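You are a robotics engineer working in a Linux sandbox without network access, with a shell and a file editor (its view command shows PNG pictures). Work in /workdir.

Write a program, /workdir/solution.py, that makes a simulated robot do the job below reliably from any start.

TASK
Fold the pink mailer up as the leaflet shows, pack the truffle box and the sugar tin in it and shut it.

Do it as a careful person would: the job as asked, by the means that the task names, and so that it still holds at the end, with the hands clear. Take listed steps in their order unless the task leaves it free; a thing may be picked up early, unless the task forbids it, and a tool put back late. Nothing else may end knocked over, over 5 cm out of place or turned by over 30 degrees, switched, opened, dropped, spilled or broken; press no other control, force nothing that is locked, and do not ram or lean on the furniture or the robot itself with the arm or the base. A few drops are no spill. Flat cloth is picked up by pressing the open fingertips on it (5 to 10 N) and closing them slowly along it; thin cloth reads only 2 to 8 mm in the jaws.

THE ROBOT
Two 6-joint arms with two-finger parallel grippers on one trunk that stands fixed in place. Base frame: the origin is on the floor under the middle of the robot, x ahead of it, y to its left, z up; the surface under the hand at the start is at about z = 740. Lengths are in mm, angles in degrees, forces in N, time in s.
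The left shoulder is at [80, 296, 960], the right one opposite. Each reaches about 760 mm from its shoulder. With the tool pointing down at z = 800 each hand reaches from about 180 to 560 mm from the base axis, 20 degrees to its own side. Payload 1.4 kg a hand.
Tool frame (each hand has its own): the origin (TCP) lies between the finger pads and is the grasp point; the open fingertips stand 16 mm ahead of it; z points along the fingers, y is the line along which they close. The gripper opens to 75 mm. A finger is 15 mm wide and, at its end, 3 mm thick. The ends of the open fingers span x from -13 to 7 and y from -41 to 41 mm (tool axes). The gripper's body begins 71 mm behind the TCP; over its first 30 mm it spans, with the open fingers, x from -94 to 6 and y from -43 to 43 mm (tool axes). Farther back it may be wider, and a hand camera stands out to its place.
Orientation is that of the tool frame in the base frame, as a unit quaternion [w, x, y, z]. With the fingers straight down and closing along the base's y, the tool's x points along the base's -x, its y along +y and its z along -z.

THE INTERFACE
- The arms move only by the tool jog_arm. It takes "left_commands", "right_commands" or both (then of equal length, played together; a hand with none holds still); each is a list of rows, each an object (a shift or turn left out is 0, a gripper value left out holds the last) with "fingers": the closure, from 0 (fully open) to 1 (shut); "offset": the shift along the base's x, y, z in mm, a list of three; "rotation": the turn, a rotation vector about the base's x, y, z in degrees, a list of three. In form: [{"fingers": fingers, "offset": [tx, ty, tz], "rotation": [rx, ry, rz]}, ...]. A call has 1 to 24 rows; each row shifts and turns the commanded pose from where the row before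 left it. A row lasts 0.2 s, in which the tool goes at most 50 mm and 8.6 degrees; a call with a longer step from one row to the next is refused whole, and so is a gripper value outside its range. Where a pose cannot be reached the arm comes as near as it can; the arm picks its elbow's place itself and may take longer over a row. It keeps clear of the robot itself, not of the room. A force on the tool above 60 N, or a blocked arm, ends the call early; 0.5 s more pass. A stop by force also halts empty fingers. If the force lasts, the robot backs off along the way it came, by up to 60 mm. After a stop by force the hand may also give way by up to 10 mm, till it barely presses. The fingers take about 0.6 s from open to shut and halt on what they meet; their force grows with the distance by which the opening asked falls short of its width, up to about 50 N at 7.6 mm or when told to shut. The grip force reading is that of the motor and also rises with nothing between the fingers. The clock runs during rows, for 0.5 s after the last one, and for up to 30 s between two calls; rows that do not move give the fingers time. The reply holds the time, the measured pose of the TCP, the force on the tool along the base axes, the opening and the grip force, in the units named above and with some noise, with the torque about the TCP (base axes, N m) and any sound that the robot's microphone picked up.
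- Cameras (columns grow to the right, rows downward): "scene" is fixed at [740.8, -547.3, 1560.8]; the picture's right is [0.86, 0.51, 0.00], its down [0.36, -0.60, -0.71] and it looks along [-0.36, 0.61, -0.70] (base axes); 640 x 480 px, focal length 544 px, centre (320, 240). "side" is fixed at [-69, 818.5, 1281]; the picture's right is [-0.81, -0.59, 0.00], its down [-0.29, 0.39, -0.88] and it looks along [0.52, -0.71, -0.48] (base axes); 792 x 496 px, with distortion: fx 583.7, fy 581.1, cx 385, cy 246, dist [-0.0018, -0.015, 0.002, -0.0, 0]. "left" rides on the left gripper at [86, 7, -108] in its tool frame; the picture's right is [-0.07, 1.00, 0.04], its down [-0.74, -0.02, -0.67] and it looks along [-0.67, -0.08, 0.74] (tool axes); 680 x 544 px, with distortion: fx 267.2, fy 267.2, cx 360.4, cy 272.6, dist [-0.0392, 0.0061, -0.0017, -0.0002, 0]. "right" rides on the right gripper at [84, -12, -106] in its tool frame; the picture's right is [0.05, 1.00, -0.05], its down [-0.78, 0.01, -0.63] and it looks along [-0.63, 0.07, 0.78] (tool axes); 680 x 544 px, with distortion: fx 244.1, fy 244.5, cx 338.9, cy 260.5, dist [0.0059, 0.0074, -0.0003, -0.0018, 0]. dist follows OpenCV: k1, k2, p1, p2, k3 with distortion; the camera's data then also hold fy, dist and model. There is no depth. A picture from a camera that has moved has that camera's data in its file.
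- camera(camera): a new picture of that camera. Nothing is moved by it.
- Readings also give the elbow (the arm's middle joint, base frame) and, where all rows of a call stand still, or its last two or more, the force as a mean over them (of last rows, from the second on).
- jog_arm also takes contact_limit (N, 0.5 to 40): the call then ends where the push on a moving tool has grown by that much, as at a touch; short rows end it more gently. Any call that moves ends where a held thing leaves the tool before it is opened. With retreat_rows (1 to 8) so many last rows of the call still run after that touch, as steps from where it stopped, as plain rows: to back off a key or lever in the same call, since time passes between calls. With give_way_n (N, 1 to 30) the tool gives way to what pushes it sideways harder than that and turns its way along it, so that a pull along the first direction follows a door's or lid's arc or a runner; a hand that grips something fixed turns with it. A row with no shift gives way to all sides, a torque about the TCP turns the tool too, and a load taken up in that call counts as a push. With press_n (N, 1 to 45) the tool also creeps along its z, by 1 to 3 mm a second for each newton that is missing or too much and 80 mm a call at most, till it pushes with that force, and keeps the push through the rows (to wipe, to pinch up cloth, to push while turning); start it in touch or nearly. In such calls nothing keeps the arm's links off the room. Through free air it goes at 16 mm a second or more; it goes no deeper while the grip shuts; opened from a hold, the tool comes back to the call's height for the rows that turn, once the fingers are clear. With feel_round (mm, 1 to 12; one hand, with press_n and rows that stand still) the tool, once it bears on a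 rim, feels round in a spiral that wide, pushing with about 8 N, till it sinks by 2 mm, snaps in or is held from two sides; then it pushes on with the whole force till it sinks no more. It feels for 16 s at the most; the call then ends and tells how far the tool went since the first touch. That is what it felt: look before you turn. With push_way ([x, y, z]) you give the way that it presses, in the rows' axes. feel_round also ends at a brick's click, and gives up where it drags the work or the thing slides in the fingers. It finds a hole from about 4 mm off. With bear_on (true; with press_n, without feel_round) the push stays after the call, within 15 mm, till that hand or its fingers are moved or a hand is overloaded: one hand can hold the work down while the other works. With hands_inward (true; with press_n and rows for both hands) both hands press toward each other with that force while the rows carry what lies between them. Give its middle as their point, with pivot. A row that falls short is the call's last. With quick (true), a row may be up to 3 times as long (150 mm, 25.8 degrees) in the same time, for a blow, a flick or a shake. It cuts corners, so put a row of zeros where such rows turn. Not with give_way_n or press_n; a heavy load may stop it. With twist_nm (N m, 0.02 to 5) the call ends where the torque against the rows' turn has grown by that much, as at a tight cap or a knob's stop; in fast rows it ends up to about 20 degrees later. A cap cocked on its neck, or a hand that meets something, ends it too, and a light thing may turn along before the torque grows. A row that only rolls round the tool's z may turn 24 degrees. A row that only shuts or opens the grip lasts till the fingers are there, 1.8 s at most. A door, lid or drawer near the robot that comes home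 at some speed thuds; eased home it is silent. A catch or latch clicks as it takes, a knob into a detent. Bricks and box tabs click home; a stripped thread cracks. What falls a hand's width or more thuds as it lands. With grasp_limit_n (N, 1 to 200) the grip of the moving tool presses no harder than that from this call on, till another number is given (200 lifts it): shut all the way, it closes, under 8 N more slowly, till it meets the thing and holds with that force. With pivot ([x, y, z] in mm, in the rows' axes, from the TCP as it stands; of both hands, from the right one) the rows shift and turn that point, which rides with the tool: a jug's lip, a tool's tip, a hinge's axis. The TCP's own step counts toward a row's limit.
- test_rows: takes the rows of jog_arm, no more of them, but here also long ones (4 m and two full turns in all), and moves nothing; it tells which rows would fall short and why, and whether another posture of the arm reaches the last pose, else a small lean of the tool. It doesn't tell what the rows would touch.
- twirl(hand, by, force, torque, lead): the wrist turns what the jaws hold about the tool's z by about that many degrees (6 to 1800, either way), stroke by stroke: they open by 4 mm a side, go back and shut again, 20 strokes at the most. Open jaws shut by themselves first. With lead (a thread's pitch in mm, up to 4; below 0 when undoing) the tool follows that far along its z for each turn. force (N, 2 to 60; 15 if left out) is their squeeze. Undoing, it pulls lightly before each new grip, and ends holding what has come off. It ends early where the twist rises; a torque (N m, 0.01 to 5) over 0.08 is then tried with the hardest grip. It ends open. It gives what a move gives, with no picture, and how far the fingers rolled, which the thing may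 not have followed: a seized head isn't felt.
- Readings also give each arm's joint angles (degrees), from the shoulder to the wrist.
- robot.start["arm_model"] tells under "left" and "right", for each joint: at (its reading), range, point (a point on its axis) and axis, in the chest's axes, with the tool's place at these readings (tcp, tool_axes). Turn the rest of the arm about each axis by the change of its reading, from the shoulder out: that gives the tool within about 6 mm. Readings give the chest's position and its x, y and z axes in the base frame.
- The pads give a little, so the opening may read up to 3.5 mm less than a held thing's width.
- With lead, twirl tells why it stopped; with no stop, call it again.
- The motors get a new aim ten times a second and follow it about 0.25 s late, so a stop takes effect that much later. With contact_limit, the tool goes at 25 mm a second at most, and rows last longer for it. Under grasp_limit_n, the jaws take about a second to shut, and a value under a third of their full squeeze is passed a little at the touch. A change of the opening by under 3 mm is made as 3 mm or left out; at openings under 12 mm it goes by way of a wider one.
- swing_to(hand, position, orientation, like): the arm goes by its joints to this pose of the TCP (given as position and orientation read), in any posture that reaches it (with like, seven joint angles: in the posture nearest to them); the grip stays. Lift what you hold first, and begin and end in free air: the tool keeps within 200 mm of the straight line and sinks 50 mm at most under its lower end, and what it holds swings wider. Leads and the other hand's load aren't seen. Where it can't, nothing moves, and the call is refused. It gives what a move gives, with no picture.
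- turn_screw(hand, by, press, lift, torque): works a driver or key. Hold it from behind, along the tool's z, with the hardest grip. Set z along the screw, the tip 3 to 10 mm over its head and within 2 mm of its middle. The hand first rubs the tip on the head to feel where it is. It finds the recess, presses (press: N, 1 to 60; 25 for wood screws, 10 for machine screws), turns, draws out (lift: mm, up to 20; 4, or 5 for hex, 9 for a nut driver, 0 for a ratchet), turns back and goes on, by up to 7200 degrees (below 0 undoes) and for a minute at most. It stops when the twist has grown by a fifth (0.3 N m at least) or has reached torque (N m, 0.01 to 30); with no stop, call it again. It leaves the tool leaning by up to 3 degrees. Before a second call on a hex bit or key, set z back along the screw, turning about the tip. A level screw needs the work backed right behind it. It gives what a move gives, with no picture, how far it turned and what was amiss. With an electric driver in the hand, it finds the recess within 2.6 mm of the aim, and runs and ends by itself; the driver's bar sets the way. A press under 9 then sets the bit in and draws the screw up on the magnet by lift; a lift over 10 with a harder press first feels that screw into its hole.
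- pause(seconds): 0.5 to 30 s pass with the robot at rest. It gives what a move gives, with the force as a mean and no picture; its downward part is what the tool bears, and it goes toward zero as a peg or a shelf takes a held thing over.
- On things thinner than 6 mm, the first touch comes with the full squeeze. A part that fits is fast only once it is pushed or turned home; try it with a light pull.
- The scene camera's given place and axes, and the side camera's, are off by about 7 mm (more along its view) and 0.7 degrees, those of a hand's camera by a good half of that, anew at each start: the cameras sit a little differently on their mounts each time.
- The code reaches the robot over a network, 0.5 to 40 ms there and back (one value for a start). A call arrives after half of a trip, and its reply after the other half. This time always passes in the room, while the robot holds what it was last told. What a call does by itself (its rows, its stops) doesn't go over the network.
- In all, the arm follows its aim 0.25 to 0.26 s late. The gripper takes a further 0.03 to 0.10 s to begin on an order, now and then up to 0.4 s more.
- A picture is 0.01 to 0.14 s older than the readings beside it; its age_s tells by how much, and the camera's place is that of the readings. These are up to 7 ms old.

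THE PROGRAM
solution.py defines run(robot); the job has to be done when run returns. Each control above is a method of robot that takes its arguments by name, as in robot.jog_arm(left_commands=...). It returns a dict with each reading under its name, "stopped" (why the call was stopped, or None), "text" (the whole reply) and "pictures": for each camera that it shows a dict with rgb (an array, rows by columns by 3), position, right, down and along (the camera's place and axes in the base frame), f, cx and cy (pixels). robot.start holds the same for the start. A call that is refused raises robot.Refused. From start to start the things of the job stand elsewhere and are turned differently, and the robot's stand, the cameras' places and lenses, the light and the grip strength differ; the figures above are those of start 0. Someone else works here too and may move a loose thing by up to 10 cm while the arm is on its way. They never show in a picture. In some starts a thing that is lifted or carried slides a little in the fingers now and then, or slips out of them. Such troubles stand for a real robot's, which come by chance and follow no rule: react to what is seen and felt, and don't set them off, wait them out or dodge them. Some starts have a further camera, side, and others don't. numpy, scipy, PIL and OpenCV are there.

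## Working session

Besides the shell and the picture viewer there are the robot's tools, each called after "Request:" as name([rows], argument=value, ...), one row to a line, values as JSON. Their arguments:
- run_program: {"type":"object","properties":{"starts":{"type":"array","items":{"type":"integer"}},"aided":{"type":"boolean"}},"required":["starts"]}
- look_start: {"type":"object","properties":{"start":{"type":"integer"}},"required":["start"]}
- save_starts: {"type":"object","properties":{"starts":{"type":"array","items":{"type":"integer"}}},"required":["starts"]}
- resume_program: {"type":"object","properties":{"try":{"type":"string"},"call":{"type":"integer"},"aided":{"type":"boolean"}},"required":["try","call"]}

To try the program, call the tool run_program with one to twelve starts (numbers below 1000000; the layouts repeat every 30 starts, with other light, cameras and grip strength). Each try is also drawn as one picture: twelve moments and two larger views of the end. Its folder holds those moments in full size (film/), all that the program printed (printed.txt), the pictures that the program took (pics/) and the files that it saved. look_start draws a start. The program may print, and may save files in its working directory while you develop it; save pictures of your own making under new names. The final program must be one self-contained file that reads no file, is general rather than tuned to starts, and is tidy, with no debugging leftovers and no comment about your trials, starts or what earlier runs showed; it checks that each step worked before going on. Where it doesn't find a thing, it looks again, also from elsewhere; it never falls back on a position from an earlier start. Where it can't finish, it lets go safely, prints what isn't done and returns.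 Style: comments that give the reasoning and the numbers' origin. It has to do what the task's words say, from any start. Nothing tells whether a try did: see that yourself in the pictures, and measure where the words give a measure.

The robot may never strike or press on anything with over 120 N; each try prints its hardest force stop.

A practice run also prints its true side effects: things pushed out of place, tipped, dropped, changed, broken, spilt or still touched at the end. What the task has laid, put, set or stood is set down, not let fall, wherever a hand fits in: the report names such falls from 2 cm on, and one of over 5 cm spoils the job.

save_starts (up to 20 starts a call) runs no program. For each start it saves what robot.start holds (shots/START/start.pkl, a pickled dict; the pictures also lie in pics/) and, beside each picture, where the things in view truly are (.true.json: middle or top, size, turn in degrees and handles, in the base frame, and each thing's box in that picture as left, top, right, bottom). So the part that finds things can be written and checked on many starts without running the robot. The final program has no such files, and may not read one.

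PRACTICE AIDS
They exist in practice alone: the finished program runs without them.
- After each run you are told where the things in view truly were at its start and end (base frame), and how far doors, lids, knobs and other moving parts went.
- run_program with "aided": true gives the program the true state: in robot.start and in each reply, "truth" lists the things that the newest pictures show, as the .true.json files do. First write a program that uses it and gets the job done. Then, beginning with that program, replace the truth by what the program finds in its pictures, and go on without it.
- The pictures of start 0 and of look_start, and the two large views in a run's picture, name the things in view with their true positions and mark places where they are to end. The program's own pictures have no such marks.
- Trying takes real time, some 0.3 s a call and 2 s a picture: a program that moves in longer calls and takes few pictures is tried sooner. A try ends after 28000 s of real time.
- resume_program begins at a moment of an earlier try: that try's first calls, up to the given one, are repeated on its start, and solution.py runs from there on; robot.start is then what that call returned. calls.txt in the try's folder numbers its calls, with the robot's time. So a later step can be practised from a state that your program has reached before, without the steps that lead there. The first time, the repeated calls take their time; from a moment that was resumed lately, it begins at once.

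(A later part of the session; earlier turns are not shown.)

```bash
cd /workdir; ls; wc -l src/*.py; cat dev/e.py; cat dev/mk.sh; cat src/k_lid.py
```

```text
__pycache__
dev
pics
runs
shots
solution.py
src
src_118
src_122
src_bak_102
src_bak_113
start0
   162 src/a_geometry.py
   137 src/b_mailer.py
   272 src/c_vision.py
   104 src/d_calibration.py
   326 src/e_motion.py
   136 src/f_table.py
   161 src/g_survey.py
   183 src/h_strokes.py
   414 src/i_flaps.py
   223 src/j1_goods.py
   193 src/j2_place.py
   168 src/k_lid.py
   128 src/m_job.py
  2607 total
def main(robot):
    global UNTIL,FMT; UNTIL='til'
    go(auto(robot,'124:pst'))
#!/bin/bash
cd /workdir; cat src/*.py dev/harness.py dev/seq.py dev/e.py > solution.py; python -m py_compile solution.py


# ------------------------------------------------------------------------------------------------
# The lid.
# ------------------------------------------------------------------------------------------------

LID_PARTS = ["lid", "tuck flap", "front wall"]
PRESS_RADIUS = 75  # so far from its hinge a fingertip presses the lid, while the other one hangs outside
TUCKED = 116  # the tuck flap's fold on its way in; under 105 degrees its end would land on the front wall


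def flap_grip(mailer, name, across, hand, gap, off=0, force=(0, 0, 0)):
    """A stage with the jaws astride a flap, or drawn back by `off`.  `hand` gives the tool's x and z in the flap."""
    axes = mailer.frame(name)[:3, :3] @ np.c_[hand[0], np.cross(hand[1], hand[0]), hand[1]]
    point = mailer.point(*PANEL[name].spot(42, across) + HALF_CARD * EZ, on=name)
    return Aim(point - off * axes[:, 2], axes, gap, force=force), mailer


def wing_stroke(mailer, name, slant, turn):
    """Takes an upright wing by its faces and twists it round its crease by `turn`, which spares the lid's
    own crease.  From there the outer fingertip pushes it nearly flat."""
    panel = PANEL[name]
    hand = panel.away * cos(slant) - EY * sin(slant), -EY * cos(slant) - panel.away * sin(slant)

    def gripping(angle, gap, off=0):
        return flap_grip(mailer.folded({name: angle}), name, 185, hand, gap, off)

    def pushing(angle, share):
        state, axes = mailer.folded({name: angle}), gripping(turn, 0)[0].axes
        force = state.way(0, 0, share * crease_torque(mailer, name, angle) / 46, on=name)
        return Aim(state.point(*panel.spot(46, 185), on=name), axes, 24, TIP + 12 * np.cross(*hand)[2] * EY, force), state

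    first = min(mailer.angles[name], turn)
    return [gripping(first, 36, 45), gripping(first, 36), *(gripping(angle, 0) for angle in steps(first, turn, 7)),
            *(pushing(angle, 1) for angle in steps(turn, 169, 7)), *(pushing(angle, 0) for angle in steps(169, 98, 10)),
            gripping(98, 30), gripping(98, 30, 48)]


def crease_wing(rig, arm):
    name = f"{arm.side} lid wing"
    plans = (partial(wing_stroke, name=name, slant=slant, turn=turn) for slant in (56, 50, 62) for turn in (88, 78))
    start, astride, *aims = set_up(rig, arm, plans, [name], front_holds)
    pushing = [k for k, aim in enumerate(aims) if aim.force.any()]
    rig.move(arm, start, astride, speed=15)
    rig.move(arm, aims[0], rest=3)
    work(rig, arm, *aims[:pushing[0]])
    work(rig, arm, aims[pushing[0]], speed=12)
    drive(rig, arm, aims[pushing[0]:pushing[-1] + 1], 1, 6, 3, speed=12)
    rig.robot.pause(seconds=6)
    show(rig, arm); truth(rig, arm.side)
    work(rig, arm, *aims[pushing[-1] + 1:])
    finish_stroke(rig, arm, {"lid": 0, name: 98})


def tuck_stroke(mailer, sign, across, slant, turn):
    """Takes the tuck flap by its faces and twists it to 112 degrees; at 115 it would meet the wings.  The hand
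    can only dip by `turn`, so the lid is leant back for the rest, and brought upright again afterward."""
    hand = sign * EX * sin(slant) - EY * cos(slant), -sign * EX * cos(slant) - EY * sin(slant)

    def stage(lid, fold, gap=0, off=0, push=0):
        state = mailer.folded({"lid": lid, "tuck flap": fold})
        return flap_grip(state, "tuck flap", across * sign, hand, gap, off, state.way(0, 0, push, on="lid"))

    lid, fold = mailer.angles["lid"], mailer.angles["tuck flap"]
    # Each of the two creases takes about 1.5 N at the lid's far end.
    return [stage(lid, fold, 36, 45), stage(lid, fold, 36), stage(lid, fold),
            *(stage(*angles, push=-1) for angles in steps((lid, fold), (-4, turn + 4), 7)[1:]),
            *(stage(turn - angle, angle, push=-3) for angle in steps(turn + 10, 112, 7)),
            *(stage(*angles) for angles in steps((turn - 100, 100), (5, 64), 10)), stage(0, 64, 30), stage(0, 64, 30, 44)]


def crease_tuck(rig, arm):
    plans = (partial(tuck_stroke, sign=arm.sign, across=across, slant=slant, turn=turn)
             for turn in (80, 74) for slant in (38, 33, 43) for across in (10, 20))
    start, astride, *aims = set_up(rig, arm, plans, ["tuck flap"], front_holds)
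    deepest = max(k for k, aim in enumerate(aims) if aim.force.any())
    rig.move(arm, start, astride, speed=15)
    rig.move(arm, aims[0], rest=3)
    drive(rig, arm, aims[:deepest + 1], 1, 3, 2, speed=12)
    rig.robot.pause(seconds=6)
    show(rig, arm); truth(rig, arm.side)
    work(rig, arm, *aims[deepest + 1:], speed=15)
    finish_stroke(rig, arm, {"lid": 0, "tuck flap": 64})


def lid_press(mailer, sign, across, lean, angle, slant, gap, force):
    """A stage with the rear fingertip on the lid, while the tuck flap slides down the front wall."""
    hand, lid = tool_axes(90 - 90 * sign, (lean * sign, 0)), PANEL["lid"]
    state = mailer.folded({"lid": angle, "tuck flap": np.interp(angle, (67, 90), (106, 90))})
    return Aim(state.point(*lid.spot(PRESS_RADIUS, across * sign), on="lid"), mailer.axes @ rot_x(slant) @ hand,
               gap, (6, hand[1, 1] * gap / 2, 16), state.way(0, 0, force, on="lid")), state


def pressing_stroke(mailer, sign, across, lean):
    stage, first = partial(lid_press, mailer, sign, across, lean, slant=6, gap=70), min(mailer.angles["lid"], 85)
    stages = [stage(angle, force=4) for angle in steps(first, 91, 4)]
    (touching, _), (shut, state) = stages[0], stages[-1]
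    return [(touching.slack(40 * EZ), mailer), (touching.slack(), mailer), *stages, (shut.slack(), state), (shut.slack(70 * EZ), state)]


def closing_strokes(mailer, sign, across, lean):
    """The jaws straddle the corner between lid and tuck flap.  First the front fingertip folds the flap.  Then both
    swing the lid over until the flap is 15 mm inside.  Last the front one comes out, while the rear one pushes on."""
    hand, lid, tuck = tool_axes(90 - 90 * sign, (lean * sign, 0)), PANEL["lid"], PANEL["tuck flap"]
    first, loose = mailer.angles["lid"], min(mailer.angles[tuck.name], 100)

    def straddling(angle, fold, gap=None):
        state, slant = mailer.folded({"lid": angle, tuck.name: fold}), max(angle + fold / 2 - 88, 0)
        on_flap = np.interp(fold, (loose, TUCKED), (0, 3.2))
        on_lid = (crease_torque(mailer, "lid", angle) - on_flap * (45 + lid.length * cos(fold))) / 100 * (angle > first)
        gap = gap or min((45 * sin(fold) + 12) / cos(angle - slant), OPEN)
        force = state.way(0, 0, on_flap, on=tuck.name) + state.way(0, 0, on_lid, on="lid")
        return Aim(state.point(*tuck.spot(45, across * sign), on=tuck.name), mailer.axes @ rot_x(slant) @ hand,
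                   gap, (6, -hand[1, 1] * gap / 2, 16), force), state

    def swinging(angles):
        return [straddling(angle, TUCKED, 2 * 45 * cos(TUCKED / 2)) for angle in angles]

    press, upright = partial(lid_press, mailer, sign, across, lean), min(first, 48)
    held = np.clip(first / 0.58, 36, 62)
    return ([(straddling(first, loose)[0].slack(25 * EZ), mailer), straddling(first, loose),
             *(straddling(upright, fold) for fold in np.interp(range(1, 7), (0, 4), (loose, TUCKED))),
             *swinging(steps(upright, held, 5)[1:])],
            swinging(steps(held, 67, 5)[1:]),
            [press(68, 26, 47, 4), press(70, 10, 47, 4), *pressing_stroke(mailer.folded({"lid": 72}), sign, across, lean)[2:]])


def lid_plan(rig, arm, stroke, stages_of=list):
    plans = (partial(stroke, sign=arm.sign, across=across, lean=lean) for lean in (30, 38, 46, 22) for across in (10, 25, 40))
    return choose(plans, lambda plan: (rig.room(arm, aim, None, state, LID_PARTS) for aim, state in stages_of(plan(rig.mailer))), 3)


def press_home(rig, arm, stroke):
    """Only the tuck flap's friction keeps the lid shut, so the lid is held down until its crease has slackened."""
    *aims, slack, clear = (aim for aim, _ in stroke)
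    rig.move(arm, *aims, speed=10)
    show(rig, arm); truth(rig, "right")
    if arm.point[2] > slack.point[2] + 30:
        raise Trouble("the lid does not go down")
    # The flap wedges against the front wall on its last millimetres.
    rig.move(arm, slack.but(force=-(14 + 3 * rig.attempt) * EZ), speed=10)
    rig.robot.pause(seconds=20)
    show(rig, arm); truth(rig, "right")
    rig.move(arm, aims[-1], slack, clear, speed=10)
    rig.mailer = stroke[-1][1]
    inspect(rig, ["lid", "tuck flap"])


def tuck_in(rig, arm):
    """The other hand holds the tray at a front corner, where the wing comes last, until the push goes straight down."""
    plan = lid_plan(rig, arm, closing_strokes, itertools.chain.from_iterable)
    aims = set_up(rig, arm, [lambda mailer: plan(mailer)[0]], LID_PARTS, partial(rim_holds, rows=(-38,), gap=22))
    folding, swinging, pressing = plan(rig.mailer)
    extra = track(rig, arm, aims, np.zeros(3))
    rig.mailer = folding[-1][1]
    let_go(rig, rig.other(arm))
    rig.park(rig.other(arm))
    track(rig, arm, [aim for aim, _ in swinging], extra)
    press_home(rig, arm, pressing)


def press_lid(rig, arm):
    plan = lid_plan(rig, arm, pressing_stroke)
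    rig.bring({arm: plan(rig.mailer)[0][0]})
    look(rig, *rig.arms)
    press_home(rig, arm, plan(rig.mailer))
```

```bash
cd /workdir; cat src/m_job.py; cat src/i_flaps.py
```

```text
# ------------------------------------------------------------------------------------------------
# The job.  Each step has a test, made from what was last seen, heard or felt, and the next thing to
# do is always the first step that fails its test.
# ------------------------------------------------------------------------------------------------

ATTEMPTS = 5


class Step:
    """What to do, the test for its being done, and the creases that are in doubt if it goes wrong."""

    def __init__(self, text, action, is_done, creases=()):
        self.text, self.action, self.is_done, self.creases = text, action, is_done, creases
        self.attempts = 0


def job_steps(rig):
    def fold(verb, name, wanted, least, action, arm, others=(), unless=()):
        """After two attempts the angle `least` will do.  A fold is not redone once those in `unless` are begun."""
        def is_done():
            return (rig.mailer.bend(name) >= (wanted if step.attempts < 2 else least)
                    or any(rig.mailer.bend(later) > 20 for later in unless))

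        step = Step(f"{verb} the {name}", partial(action, rig, arm), is_done, sorted([name, *others], key=INDEX.get))
        return step

    front_ears = [f"{side} front ear" for side in SIDES]
    for arm in rig.arms:
        yield fold("lift", f"{arm.side} back ear", 12, 9, lift_back_ear, arm)
        yield fold("fold", f"{arm.side} back ear", 78, 72, crease_back_ear, arm)
    yield fold("lift", "front wall", 12, 9, lift_front_wall, rig.left)
    yield fold("fold", "front wall", 85, 78, crease_front_wall, rig.right, front_ears, front_ears)
    for arm in rig.arms:
        yield fold("fold", f"{arm.side} front ear", 78, 72, crease_front_ear, arm, ["front wall"])
    for arm in rig.arms:
        yield fold("lift", f"{arm.side} inner wall", 24, 20, crease_side, arm, unless=[f"{arm.side} outer wall"])
    for arm in rig.arms:
        yield fold("raise", f"{arm.side} outer wall", 38, 34, raise_side, arm, [f"{arm.side} inner wall"])
    for arm in rig.arms[::-1]:
        yield Step(f"close the {arm.side} side", partial(close_side, rig, arm), partial(rig.latched.count, arm.side),
                   ["front wall", "back wall", f"{arm.side} outer wall", f"{arm.side} inner wall"])
    for name in (BOX, TIN):
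        yield Step(f"pack the {name}", partial(pack, rig, name), partial(rig.packed.get, name))
    for arm in rig.arms[::-1]:
        yield fold("fold", f"{arm.side} lid wing", 85, 80, crease_wing, arm, ["lid"], ["lid", "tuck flap"])
    yield fold("fold", "tuck flap", 56, 50, crease_tuck, rig.right, ["lid"], ["lid"])
    # A lid only stays more than 66 degrees shut if its flap is inside.
    yield fold("tuck in", "lid", 66, 66, tuck_in, rig.right, ["tuck flap"])
    yield fold("press home", "lid", 90, 86, press_lid, rig.right, ["tuck flap"])


def withdraw(rig, arm):
    """Stops pushing, opens the jaws unless they carry a good, and backs away from the card."""
    if arm.way_out:
        return let_go(rig, arm)
    here = Aim(place(arm.pose, TIP), arm.pose[:3, :3], arm.told_gap)
    free = here.but(gap=max(here.gap, min(arm.gap + 24, OPEN)))
    ways = (length * unit(up * EZ - here.axes[:, 2]) for length in (90, 50, 20, 0) for up in (0.8, 0, 3))
    away = choose(map(free.but, ways), lambda aim: [arm.shape_at(aim)[2]])
    near = rig.mailer.distance(arm.shape_at(here)[0][:FINGERS]).min() < 20 or here.point[2] < rig.table + 25
    rig.move(arm, here, *([free, free, away] if near else []), speed=15, **({} if arm.load else {"grasp_limit_n": 200}))


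def recover(rig, creases):
    """Frees the hands after a mishap and finds out how things stand."""
    for arm in rig.arms:
        if arm.load and not is_held(arm):
            rig.dropped[arm.load.name], arm.load = arm.load.carried(arm.pose), None
    clear_hands(rig)
    relocate(rig, creases)
    for good in list(rig.dropped.values()):
        find_dropped(rig, good)
        del rig.dropped[good.name]


def persist(action, *arguments):
    """Tries an action a few times, and passes on the last trouble."""
    for left in range(2, -1, -1):
        try:
            return action(*arguments)
        except Trouble as trouble:
            if not left:
                raise
            print(f"Trying again: {trouble}.")


def do_job(rig, job):
    persist(survey, rig)
    unsettled = False
    while step := next((step for step in job if not step.is_done()), None):
        if step.attempts == ATTEMPTS:
            raise Trouble(f"{ATTEMPTS} attempts to {step.text} have failed")
        rig.attempt, step.attempts = step.attempts, step.attempts + 1
        try:
            # A tray that could not be brought back to its place is worked on where it is.
            unsettled = rig.mailer.angles["lid"] < 20 and not (unsettled and rig.latched)
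            if unsettled:
                settle(rig)
                unsettled = False
            step.action()
        except Trouble as trouble:
            print(f"Could not {step.text}: {trouble}.")
            persist(recover, rig, step.creases)


def clear_hands(rig):
    for arm in sorted(rig.arms, key=lambda arm: len(arm.way_out)):
        withdraw(rig, arm)
    for arm in rig.arms:
        if arm.load:
            set_down(rig, arm, arm.taken_at)
    rig.park(*rig.arms)


def run(robot):
    rig = Rig(robot)
    job = list(job_steps(rig))
    try:
        do_job(rig, job)
        print("The mailer is folded, packed and shut.")
    except (Trouble, robot.Refused) as trouble:
        undone = [step.text for step in job if not (rig.mailer and step.is_done())]
        print(f"Giving up: {trouble}. Not done: {', '.join(undone)}.")
    try:
        if rig.mailer:
            persist(clear_hands, rig)
    except (Trouble, robot.Refused) as trouble:
        print(f"The hands could not be taken clear: {trouble}.")
# ------------------------------------------------------------------------------------------------
# Folding the tray.  The card keeps only a good half of any bend, somewhat more if it is held for some
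# seconds.  So a flap that is to stand upright by itself has to be folded nearly flat first.
# ------------------------------------------------------------------------------------------------

HAND_OVER = 46  # the back wall's angle when it goes from one hand to the other


def crease_torque(mailer, name, angle):
    """About what it takes (N mm) to bend a crease to this angle, as felt by the arm.  A crease is springy
    up to where it was bent before, a fresh one for 8 degrees, and it softens as it is bent farther."""
    rest = max(mailer.angles[name], 0)
    strength = PANEL[name].crease_length * np.interp(angle, (45, 110), (1.8, 1.0)) * (0.6 if "inner" in name else 1)
    return strength * np.clip((angle - rest) / ((30 if "inner" in name else 8) + 0.85 * rest), 0, 1)


def side_angles(side, outer, top, inner):
    return {f"{side} outer wall": outer, f"{side} wall top": top, f"{side} inner wall": inner}


def hook(mailer, arm, panel, tilt, pitch, way_round=1, gap=36):
    """Jaws that open across a crease on the table.  The aim's point is the tip of the outer finger's inner face."""
    homeward = way_round * panel.axis * np.sign(mailer.way(*panel.axis) @ (arm_root(arm.side) - mailer.middle))
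    axes = mailer.axes @ tool_axes(heading(homeward), tilt * panel.away + pitch * homeward)
    at = vec(2 + min(pitch, 4.5), math.copysign(gap / 2, axes[:, 1] @ mailer.way(*panel.away)), 16)
    return Aim(mailer.middle, axes, gap, at)


def scoop_stroke(mailer, arm, name, last, across, pitch, push):
    """A fingertip pushes on the cut edge of a flat flap and lifts it by friction."""
    panel, stages = PANEL[name], []
    spot, finger = panel.spot(panel.length, across), hook(mailer, arm, panel, 6, pitch)
    for angle in np.r_[0:10:2.5, steps(10, last, 5)]:
        state = mailer.folded({name: angle})
        force = state.way(*(crease_torque(mailer, name, angle) / panel.length * EZ - push * panel.away), on=name)
        stages.append((finger.but(point=state.point(*spot, on=name), force=force), state))
    # The flap follows the finger back, instead of snapping.
    behind, rest = mailer.way(*panel.away), mailer.folded({name: last / 2})
    back = [(aim.but(force=0.3 * aim.force), state) for aim, state in stages[::-2] if state.angles[name] > 0.6 * last]
    return [(stages[0][0].slack(8 * behind + 30 * EZ), mailer), *stages, *back,
            (finger.but(point=rest.point(*spot, on=name) + 10 * behind + 30 * EZ), rest)]


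def fold_stroke(mailer, arm, name, last, across, pitch, tilt):
    """A finger gets behind the edge of a flap that stands off the table, and folds it over."""
    panel, stages = PANEL[name], []
    for angle in steps(mailer.angles[name], last, 8):
        state, finger = mailer.folded({name: angle}), hook(mailer, arm, panel, np.interp(angle, (40, 90), (tilt, 12)), pitch)
        depth = min(0.27, 0.6 * sin(min(angle, 90))) * panel.length
        normal = state.way(*EZ, on=name)
        # At first the flap's edge bears on the finger's face, later the fingertip on the flap's face.
        inward, push = (finger.axes[:, 2], finger.axes[:, 1]) if angle < 78 else (-state.way(*panel.away, on=name), normal)
        force = push / (push @ normal) * crease_torque(mailer, name, angle) / (panel.length - 8)
        stages.append((finger.but(point=state.point(*panel.spot(panel.length, across), on=name) + depth * inward,
                                  force=force), state))
    # The flap follows the finger back, instead of snapping up.
    back = [(aim.slack(), state) for aim, state in stages[::-2] if state.angles[name] > 0.6 * last]
    behind = stages[0][0].slack(mailer.way(*panel.away) * 10)
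    return [(behind.but(30 * EZ), mailer), (behind, mailer), *stages, *back, (back[-1][0].but(35 * EZ), back[-1][1])]


def holds_for(name):
    return partial(floor_holds, rows=(85, 40, 20)) if PANEL[name].parent == "back wall" else floor_holds


def scoop(rig, arm, name, last, acrosses, seconds):
    """Lifts a flat flap off the table.  That takes up to 3 N, so with a friction of 0.6 a push of 5 N.  From
    about 10 N on the soft fingertip rides up over the edge.  A further attempt tries another push."""
    push = (6.8, 8.4, 5.6, 10, 7.5)[rig.attempt % 5]
    plans = (partial(scoop_stroke, arm=arm, name=name, last=last, across=across, pitch=pitch, push=push)
             for pitch in (8, 0, 16, 24) for across in acrosses)
    start, at_edge, *aims = set_up(rig, arm, plans, [name], holds_for(name))
    highest = int(np.argmax([aim.point[2] for aim in aims[:-1]]))
    behind = rig.mailer.way(*PANEL[name].away)
    # The fingertip sticks to the table, so it may only just touch it on its way to the edge.
    outside = at_edge.slack(5 * behind)
    work(rig, arm, start, outside.but(6 * EZ), outside.but(-1.5 * EZ), speed=12)
    floor = np.clip((arm.point - outside.point)[2] - 1.5, -4, 0) * EZ
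    work(rig, arm, at_edge.but(floor, force=at_edge.force - 2.5 * EZ), speed=4, rest=2)
    show(rig, arm)
    found = floor + behind * np.clip((arm.point - at_edge.point) @ behind, -5, 1)
    drive(rig, arm, [aim.but(found) for aim in aims[:highest + 1]], 1, 1.5, speed=12)
    rig.robot.pause(seconds=seconds)
    work(rig, arm, *aims[highest + 1:], speed=20)
    finish_stroke(rig, arm, {name: 0.47 * last})


def fold_over(rig, arm, name, last, acrosses, seconds):
    """Folds a flap that stands off the table to the angle `last`, and keeps it there for a while."""
    plans = (partial(fold_stroke, arm=arm, name=name, last=last, across=across, pitch=pitch, tilt=tilt)
             for tilt in (12, 2) for pitch in (20, 35, 5) for across in acrosses[::-1])
    aims = set_up(rig, arm, plans, [name], holds_for(name))
    deepest = max(k for k, aim in enumerate(aims) if aim.force.any())
    work(rig, arm, *aims[:deepest + 1], speed=12)
    # Beyond 135 degrees the front wall's ears meet the sides, and each degree takes about a newton more.
    # The push slants as far as the table's friction allows, or the fingertip would slide toward the crease.
    down = rig.mailer.way(*-EZ - 0.12 * PANEL[name].away)
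    while (missing := last - rig.mailer.angle_to(name, arm.point)) > 1 and arm.aim.force[2] > -34:
        rig.move(arm, arm.aim.but(force=arm.aim.force + np.clip(missing, 2, 7) * down))
    rig.robot.pause(seconds=seconds)
    show(rig, arm); truth(rig, arm.side)
    work(rig, arm, *aims[deepest + 1:], speed=20)
    finish_stroke(rig, arm, {name: 0.6 * last} | {panel.name: -15 for panel in PANELS if panel.parent == name})


def crease_front_wall(rig, arm):
    """This bends both front ears backward alike, and the nearer one is the better seen."""
    fold_over(rig, arm, "front wall", 152, [x * arm.sign for x in (26, 50)], 6)
    rig.mailer = rig.mailer.bent(f"{rig.other(arm).side} front ear", rig.mailer.angles[f"{arm.side} front ear"])


def lift_back_ear(rig, arm):
    scoop(rig, arm, f"{arm.side} back ear", 50, [85], 1)


def crease_back_ear(rig, arm):
    fold_over(rig, arm, f"{arm.side} back ear", 148, [85], 5)


def crease_side(rig, arm):
    scoop(rig, arm, f"{arm.side} inner wall", 66, [0, -15], 6)


def raise_stroke(mailer, side, last, steep, lean, slant):
    """Takes the inner wall by its faces and pulls the outer wall up by it, till the hand leans inward by `lean`.
    A `steep` hand stays above the things on the table; the shutting jaws bring the wall up to its slope."""
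    outer, top, name = side_angles(side, 0, 0, 0)
    panel, fold = PANEL[name], mailer.angles[name]
    z, x = -panel.away * cos(slant) + EY * sin(slant), -EY * cos(slant) - panel.away * sin(slant)

    def stage(angle, gap, off=0, aside=0, pull=0):
        below = angle + mailer.angles[top]
        state = mailer.folded({outer: angle, name: np.clip(fold, steep - below, 90 + lean - below)})
        point = state.point(*panel.spot(42, 0) + (HALF_CARD - aside) * EZ - off * z, on=name)
        force = state.way(0, 0, pull * crease_torque(mailer, outer, angle) / (INNER_X - OUTER_X), on=outer)
        return Aim(point, state.frame(name)[:3, :3] @ np.c_[x, np.cross(z, x), z], gap, force=force), state

    first, rest = mailer.angles[outer], 0.58 * last
    aside = max(panel.length * sin(steep - first - mailer.bend(name)) - 27, 0)
    return [stage(first, 70, 45, aside), stage(first, 70, 0, aside),
            *(stage(angle, 0, pull=1) for angle in steps(first, last, 6)),
            *(stage(angle, 0) for angle in steps(last - 8, rest, 8)), stage(rest, 36), stage(rest, 36), stage(rest, 36, 45)]


def raise_side(rig, arm):
    walls = list(side_angles(arm.side, 0, 0, 0))
    plans = (partial(raise_stroke, side=arm.side, last=88, steep=steep, lean=lean, slant=slant)
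             for steep in (55, 68) for lean in (25, 15, 5) for slant in (10, 32))
    start, astride, *aims = set_up(rig, arm, plans, walls)
    highest = max(k for k, aim in enumerate(aims) if aim.force.any())
    rig.move(arm, start, astride, speed=15)
    rig.move(arm, aims[0], rest=3)
    drive(rig, arm, aims[:highest + 1], 3, 3)
    rig.robot.pause(seconds=6)
    work(rig, arm, *aims[highest + 1:])
    finish_stroke(rig, arm, {walls[0]: 49, walls[2]: rig.mailer.bend(walls[2])})


def turn_stroke(mailer, name, last, slant):
    """Takes an upright ear by its faces from above and turns it round its crease.  A pure twist does not
    tip the wall that it hangs on.  The wrist slants away from the crease."""
    panel = PANEL[name]
    z, x = EY * cos(slant) - panel.away * sin(slant), -panel.away * cos(slant) - EY * sin(slant)

    def stage(angle, gap, off=0):
        state = mailer.folded({name: angle, panel.parent: min(mailer.angles[panel.parent], 92 if angle > 20 else 180)})
        axes = state.folded({name: max(angle, 0)}).frame(name)[:3, :3] @ np.c_[x, np.cross(z, x), z]
        return Aim(state.point(*panel.spot(40, -100) + HALF_CARD * EZ, on=name) - off * axes[:, 2], axes, gap), state

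    # The wrist cannot turn much more than 150 degrees, so a flap that is bent backward is first pushed straight.
    first, rest = mailer.angles[name], 0.6 * last
    return [stage(first, 56, 50), stage(first, 56), stage(max(first, 0), 56),
            *(stage(angle, 0) for angle in np.r_[steps(max(first, 0), last, 7.5), steps(last, rest, 7.5)]),
            stage(rest, 24), stage(rest, 24), stage(rest, 24, 50)]


def crease_front_ear(rig, arm):
    name = f"{arm.side} front ear"
    plans = (partial(turn_stroke, name=name, last=150, slant=slant) for slant in (15, 22, 8, 0, 30))
    start, astride, straight, *aims = set_up(rig, arm, plans, [name], partial(floor_holds, columns=(70, 130)), [name])
    deepest = int(np.argmax([norm(rotvec_of(aim.axes @ start.axes.T)) for aim in aims]))
    rig.move(arm, start, astride, straight, speed=15)
    rig.move(arm, aims[0], rest=3)
    work(rig, arm, *aims[:deepest + 1])
    rig.robot.pause(seconds=6)
    show(rig, arm); truth(rig, arm.side)
    work(rig, arm, *aims[deepest + 1:])
    finish_stroke(rig, arm, {"front wall": min(rig.mailer.angles["front wall"], 92), name: 88})


def ear_grip(mailer, side, spot, lean, gap, off=0):
    """A stage with the jaws on a back ear, while the hand leans toward the front."""
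    ear, axes = f"{side} back ear", mailer.axes @ tool_axes(-90, (0, -lean))
    point = mailer.point(*PANEL[ear].spot(*spot) + HALF_CARD * EZ, on=ear)
    return Aim(point - off * axes[:, 2], axes, gap, PAD), mailer


def pulling(stage, y, torque):
    """The stage with the force that gives this torque about the crease at `y`."""
    aim, state = stage
    lever = np.cross(state.way(1, 0, 0), aim.point - state.point(0, y, 0))
    return aim.but(force=lever / (lever @ lever) * torque), state


def tip_stroke(mailer, side, slant):
    """Tips the whole blank up by a back ear, round the front wall's crease.  Its weight adds 100 N mm."""
    crease = mailer.point(0, -WALL_Y, 0)

    def stage(angle, gap, off=0, pull=0):
        tipped = Mailer(motion(np.r_[0, 0, 0, mailer.way(angle, 0, 0)], crease) @ mailer.pose, mailer.angles | {"front wall": angle})
        return pulling(ear_grip(tipped, side, (41, 102), slant, gap, off), -WALL_Y, pull * (crease_torque(mailer, "front wall", angle) + 100))

    return [stage(0, 36, 45), stage(0, 36), *(stage(angle, 0, pull=1) for angle in steps(0, 40, 4)),
            *(stage(angle, 0) for angle in (30, 20, 10, 0)), stage(0, 30), stage(0, 30), stage(0, 30, 45)]


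def lift_front_wall(rig, arm):
    """This crease is too long and stiff for a fingertip's friction.  So the wall is held down, and the rest lifted."""
    plans = (partial(tip_stroke, side=arm.side, slant=slant) for slant in (0, 8, 16, 24))
    start, astride, *aims = set_up(rig, arm, plans, [f"{arm.side} back ear"],
                                   partial(floor_holds, rows=(-92,), columns=(20, 45, 0, 60), gaps=(20,)))
    rig.move(arm, start, astride, speed=15)
    rig.move(arm, astride.but(gap=0), rest=3)
    drive(rig, arm, aims[:-7], 2, 2)
    rig.robot.pause(seconds=3)
    show(rig, arm); truth(rig, "scene")
    work(rig, arm, *aims[-7:-5])
    let_go(rig, rig.other(arm))
    rig.move(arm, *aims[-5:], speed=15)
    rig.mailer = rig.mailer.folded({"front wall": 18})
    look(rig, *rig.arms, creases=["front wall"])


def pull_stroke(mailer, side, slant):
    """Turns the back wall half way up by an ear.  The grip's twist lifts the lid's weight and a little more.
    From farther back on the ear the camera would strike the front wall."""
    ear, first = f"{side} back ear", max(mailer.angles["back wall"], 0)
    grip = partial(ear_grip, side=side, spot=(41, 84))

    def stage(angle):
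        state = mailer.folded({"back wall": angle, ear: np.interp(angle, (first, first + 20), (mailer.angles[ear], 90))})
        return pulling(grip(state, lean=slant + angle - first, gap=0), WALL_Y, 0.7 * crease_torque(mailer, "back wall", angle))

    return [grip(mailer, lean=slant, gap=36, off=45), grip(mailer, lean=slant, gap=36),
            *map(stage, steps(first, max(HAND_OVER, first + 4), 5))]


def take_over_stroke(mailer, side, slant):
    """High on the ear, so that the fingers will clear the front ear."""
    grip = partial(ear_grip, side=side, spot=(35, 106), lean=slant)
    return [grip(mailer, gap=36, off=45), grip(mailer, gap=36), grip(mailer.folded({f"{side} back ear": 90}), gap=0)]


def hold_back_wall(rig, arm, angle):
    """Turns the back wall to this angle by the ear in the jaws.  The hand then acts like a weight of 7 N that hangs
    in front of the crease, which keeps the wall up and the tray down without any push along the table."""
    mailer, holds = rig.mailer, []
    for stage in steps(mailer.angles["back wall"], angle, 4):
        pose = motion(np.r_[0, 0, 0, mailer.way(stage - mailer.angles["back wall"], 0, 0)], mailer.point(0, WALL_Y, 0)) @ arm.aim.pose
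        point = mailer.point(EAR_X * arm.sign, WALL_Y - np.interp(stage, (HAND_OVER, 88), (52, 38)), 45)
        holds.append(Aim(point, pose[:3, :3], 0, place(inverse(pose), point), -7 * EZ))
    rig.move(arm, *holds, speed=8)
    rig.mailer = mailer.folded({"back wall": angle, f"{arm.side} back ear": 90})
    free = holds[-1].slack().but(gap=30)
    arm.way_out = [free.but(gap=0), free, free, free.but(-50 * free.axes[:, 2])]
    show(rig, arm); truth(rig, "scene")


def raise_back_wall(rig, arm):
    """No hand can turn with the wall all the way, so the other one turns it half way and then hands it over.
    Leaves this hand holding it."""
    helper = rig.other(arm)
    plans = (partial(pull_stroke, side=helper.side, slant=slant) for slant in (0, 3, 6, 10, 14))
    start, astride, *aims = set_up(rig, helper, plans, [f"{helper.side} back ear"])
    rig.move(helper, start, astride, speed=15)
    rig.move(helper, aims[0], rest=3)
    work(rig, helper, *aims, speed=10)
    show(rig, helper); truth(rig, "scene")
    rig.mailer = rig.mailer.folded({"back wall": max(HAND_OVER, rig.mailer.angles["back wall"] + 4)})
    hold_back_wall(rig, helper, rig.mailer.angles["back wall"])
    let_go(rig, arm)
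    plans = (partial(take_over_stroke, side=arm.side, slant=slant) for slant in (2, 6, -2, 10))
    start, astride, grip = set_up(rig, arm, plans, [f"{arm.side} back ear"], creases=["back wall"])
    rig.move(arm, start, astride, speed=15)
    rig.move(arm, grip, rest=3)
    hold_back_wall(rig, arm, rig.mailer.angles["back wall"])
    let_go(rig, helper)
    rig.park(helper)
    # At 90 degrees the ear would stand on the base, and the wings be in the side walls' way.
    hold_back_wall(rig, arm, 88)


def plumb_stroke(mailer, side, lean):
    """Takes the front wall between the jaws for a moment, which leaves it at 88 degrees.  The side's top
    only fits if it stands between 86 (else the ear is too high) and 90."""
    sign, state = SIDES[side], mailer.folded({"front wall": 88})
    axes = mailer.axes @ tool_axes(90 - 90 * sign, (lean * sign, -2))
    grip = Aim(state.point(55 * sign, -114, 0, on="front wall"), axes, 0, PAD)
    return [(grip.but(-40 * axes[:, 2], gap=36), mailer), (grip.but(gap=36), mailer), (grip, state)]


def plumb_walls(rig, arm):
    plans = [partial(plumb_stroke, side=arm.side, lean=lean) for lean in (10, 16, 22, 30)]
    # With the lid off the table there may be room for the tray at a better place.  It takes both hands to
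    # bring it there: led by the ear alone, it would swing like a trailer.
    if not is_at(rig, goal := work_place(rig), 2):
        lead(rig, arm, set_up(rig, arm, plans, ["front wall"]), goal)
    start, astride, grip = set_up(rig, arm, plans, ["front wall"], creases=["back wall"])
    debug("back wall", rig.mailer.angles["back wall"]); truth(rig, "scene")
    for _ in range(3):
        if abs(rig.mailer.angles["back wall"] - 87.5) < 2:
            break
        hold_back_wall(rig, rig.other(arm), 88)
        look(rig, arm, creases=["back wall"])
        debug("back wall", rig.mailer.angles["back wall"]); truth(rig, "scene")
    rig.move(arm, start, astride, grip, speed=15, rest=2)
    rig.move(arm, astride, astride, start)
    rig.mailer = rig.mailer.folded({"front wall": min(rig.mailer.angles["front wall"], 88)})


def roll_stroke(mailer, side, across, slant):
    """One finger pushes a side up till it leans on the front and back walls, and wipes it over the ears.
    With the other finger behind the outer wall the hand then rolls the inner wall down."""
    walls = list(side_angles(side, 0, 0, 0))
    sign, first, panel = SIDES[side], vec(*(mailer.angles[wall] for wall in walls)), PANEL[walls[2]]

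    def stage(angles, off=(0, 0)):
        state, fold = mailer.folded(side_angles(side, *angles)), angles[1] + angles[2]
        # Far from the creases the push would fold them before the outer wall is up.
        radius, lean = np.interp(fold, (50, 130, 160), (22, 38, 52)), np.interp(sum(angles), (80, 190, 255), (35, 28, 0))
        late = np.clip((fold - 70) / 70, 0, 1)
        point = state.point(*panel.spot(radius + off[0], across + (6 - across) * late) - off[1] * EZ, on=panel.name)
        behind = OUTER_X + HALF_CARD + np.interp(fold, (80, 100, 130), (25, 0, 2))
        gap = min(OPEN, (behind - sign * place(inverse(mailer.pose), point)[0]) / cos(lean)) if fold > 75 else OPEN
        push = np.interp(angles[1] - first[1], (0, 12), (0, 125)) / (radius + 5) * np.interp(fold, (110, 140), (1, 0))
        force = state.way(*push * (EZ + 0.4 * panel.away), on=panel.name) - 2 * late * EZ
        axes = mailer.axes @ rot_y(sign * lean) @ tool_axes(-90, (0, -slant - (40 - slant) * late))
        return Aim(point, axes, gap, (6, sign * gap / 2, 16), force), state

    corners = [*np.maximum.accumulate([first, (90, first[1] + 6, first[2] + 12), (90, 16, 66), (90, 16, 130)]), (90, 55, 125)]
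    return [stage(first, (70, 18)), stage(first, (0, 18)), stage(first),
            *(stage(angles) for leg in zip(corners, corners[1:]) for angles in steps(*leg, 8)[1:])]


def roll_side(rig, arm):
    plans = (partial(roll_stroke, side=arm.side, across=across, slant=slant) for across in (20, 14) for slant in (42, 45))
    aims = set_up(rig, arm, plans, side_panels(arm.side), wall_holds, [f"{arm.side} outer wall"])
    work(rig, arm, *aims, aims[-1].but(gap=0, at=aims[-1].at * vec(1, 0, 1) + arm.sign * ROLLED_WALL / 2 * EY), speed=16, rest=2)
    show(rig, arm); truth(rig, arm.side)
    rig.mailer = rig.mailer.folded(side_angles(arm.side, 90, 90, 90))


def palm_press(rig, arm, force, cant):
    """The palm presses on the rolled wall.  Shut jaws would take the load off it, so they are ajar and canted:
    a push that acts farther in makes the inner fingertip, 60 mm lower, hold the inner wall with the force
    `cant`.  Some forward push keeps the commanded hand away from the robot's body."""
    grip = wall_grip(rig.mailer, arm.side, 14, lean=-4)
    point = rig.mailer.point((87 - 60 * cant / force) * arm.sign, -38, WALL_HEIGHT)
    options = (Aim(point, grip.axes, grip.gap, place(inverse(grip.pose), point),
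                   force * rig.mailer.way(-0.3 * share * arm.sign, share, -1)) for share in steps(0.1, 0.3, 0.02))
    return choose(options, lambda aim: [arm.shape_at(aim)[2]], enough=2)


def latch_side(rig, arm):
    """The roll leaves the wall's top steep and the tabs short of their slots.  It takes some 40 N on the top
    to make both click home."""
    if arm.gap > 14:  # The top has folded first, and the tabs stand on the base.  It must be free to rise.
        rig.move(arm, arm.aim.but(gap=34), wall_grip(rig.mailer, arm.side, 34, 7), speed=8)
        rig.move(arm, wall_grip(rig.mailer, arm.side, 0, 7), rest=4)
        show(rig, arm); truth(rig, arm.side)
    if not 5 < arm.gap < 15:
        raise Trouble(f"the {arm.side} wall has not rolled in")
    heard, astride = rig.clicks, wall_grip(rig.mailer, arm.side, 14)
    rig.move(arm, astride.but(6 * EZ), astride.but(force=-8 * EZ), speed=5, rest=1)
    for force, cant in ((44, 13), (48, 17), (48, 10), (50, 22), (50, 14)):
        rig.move(arm, wall_grip(rig.mailer, arm.side, 0).but(force=-8 * EZ), rest=2)
        truth(rig, arm.side)
        rig.move(arm, palm_press(rig, arm, 10, 10), rest=2)
        rig.move(arm, palm_press(rig, arm, force, cant), speed=15, rest=6)
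        show(rig, arm); truth(rig, arm.side)
        if rig.clicks < heard + 2:
            rig.move(arm, *(palm_press(rig, arm, force, less) for less in np.linspace(cant, 0, 23)))
            show(rig, arm); truth(rig, arm.side)
        rig.move(arm, astride.but(force=-8 * EZ))
        if rig.clicks >= heard + 2:
            break
    free = wall_grip(rig.mailer, arm.side, 0).but(gap=44)
    rig.move(arm, astride, free, free.but(10 * EZ), free.but(70 * EZ - 30 * free.axes[:, 2]))
    if rig.clicks < heard + 2:
        raise Trouble(f"the tabs of the {arm.side} wall did not click")
    rig.latched.append(arm.side)


def astride_stroke(mailer, side):
    grip = wall_grip(mailer, side, 44, 8)
    return [(grip.but(70 * EZ - 30 * grip.axes[:, 2]), mailer), (grip, mailer)]


def close_side(rig, arm):
    """Until one side is closed, the other hand has to keep the back wall up."""
    holder = rig.other(arm)
    if rig.mailer.bend(f"{arm.side} inner wall") > 155:
        holds = wall_holds if rig.latched else floor_holds
        rig.move(arm, *set_up(rig, arm, [partial(astride_stroke, side=arm.side)], side_panels(arm.side), holds))
    else:
        if not rig.latched:
            raise_back_wall(rig, holder)
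            plumb_walls(rig, arm)
        roll_side(rig, arm)
    latch_side(rig, arm)
    if holder.side in rig.latched:  # Now that the walls are square, the first side's top can be pressed level.
        rig.move(holder, palm_press(rig, holder, 12, 4), palm_press(rig, holder, 30, 4), speed=15, rest=4)
    rig.mailer = rig.mailer.folded(dict.fromkeys(["front wall", "back wall", *side_panels(arm.side)], 90))
    finish_stroke(rig, arm, {"lid": 0})
```

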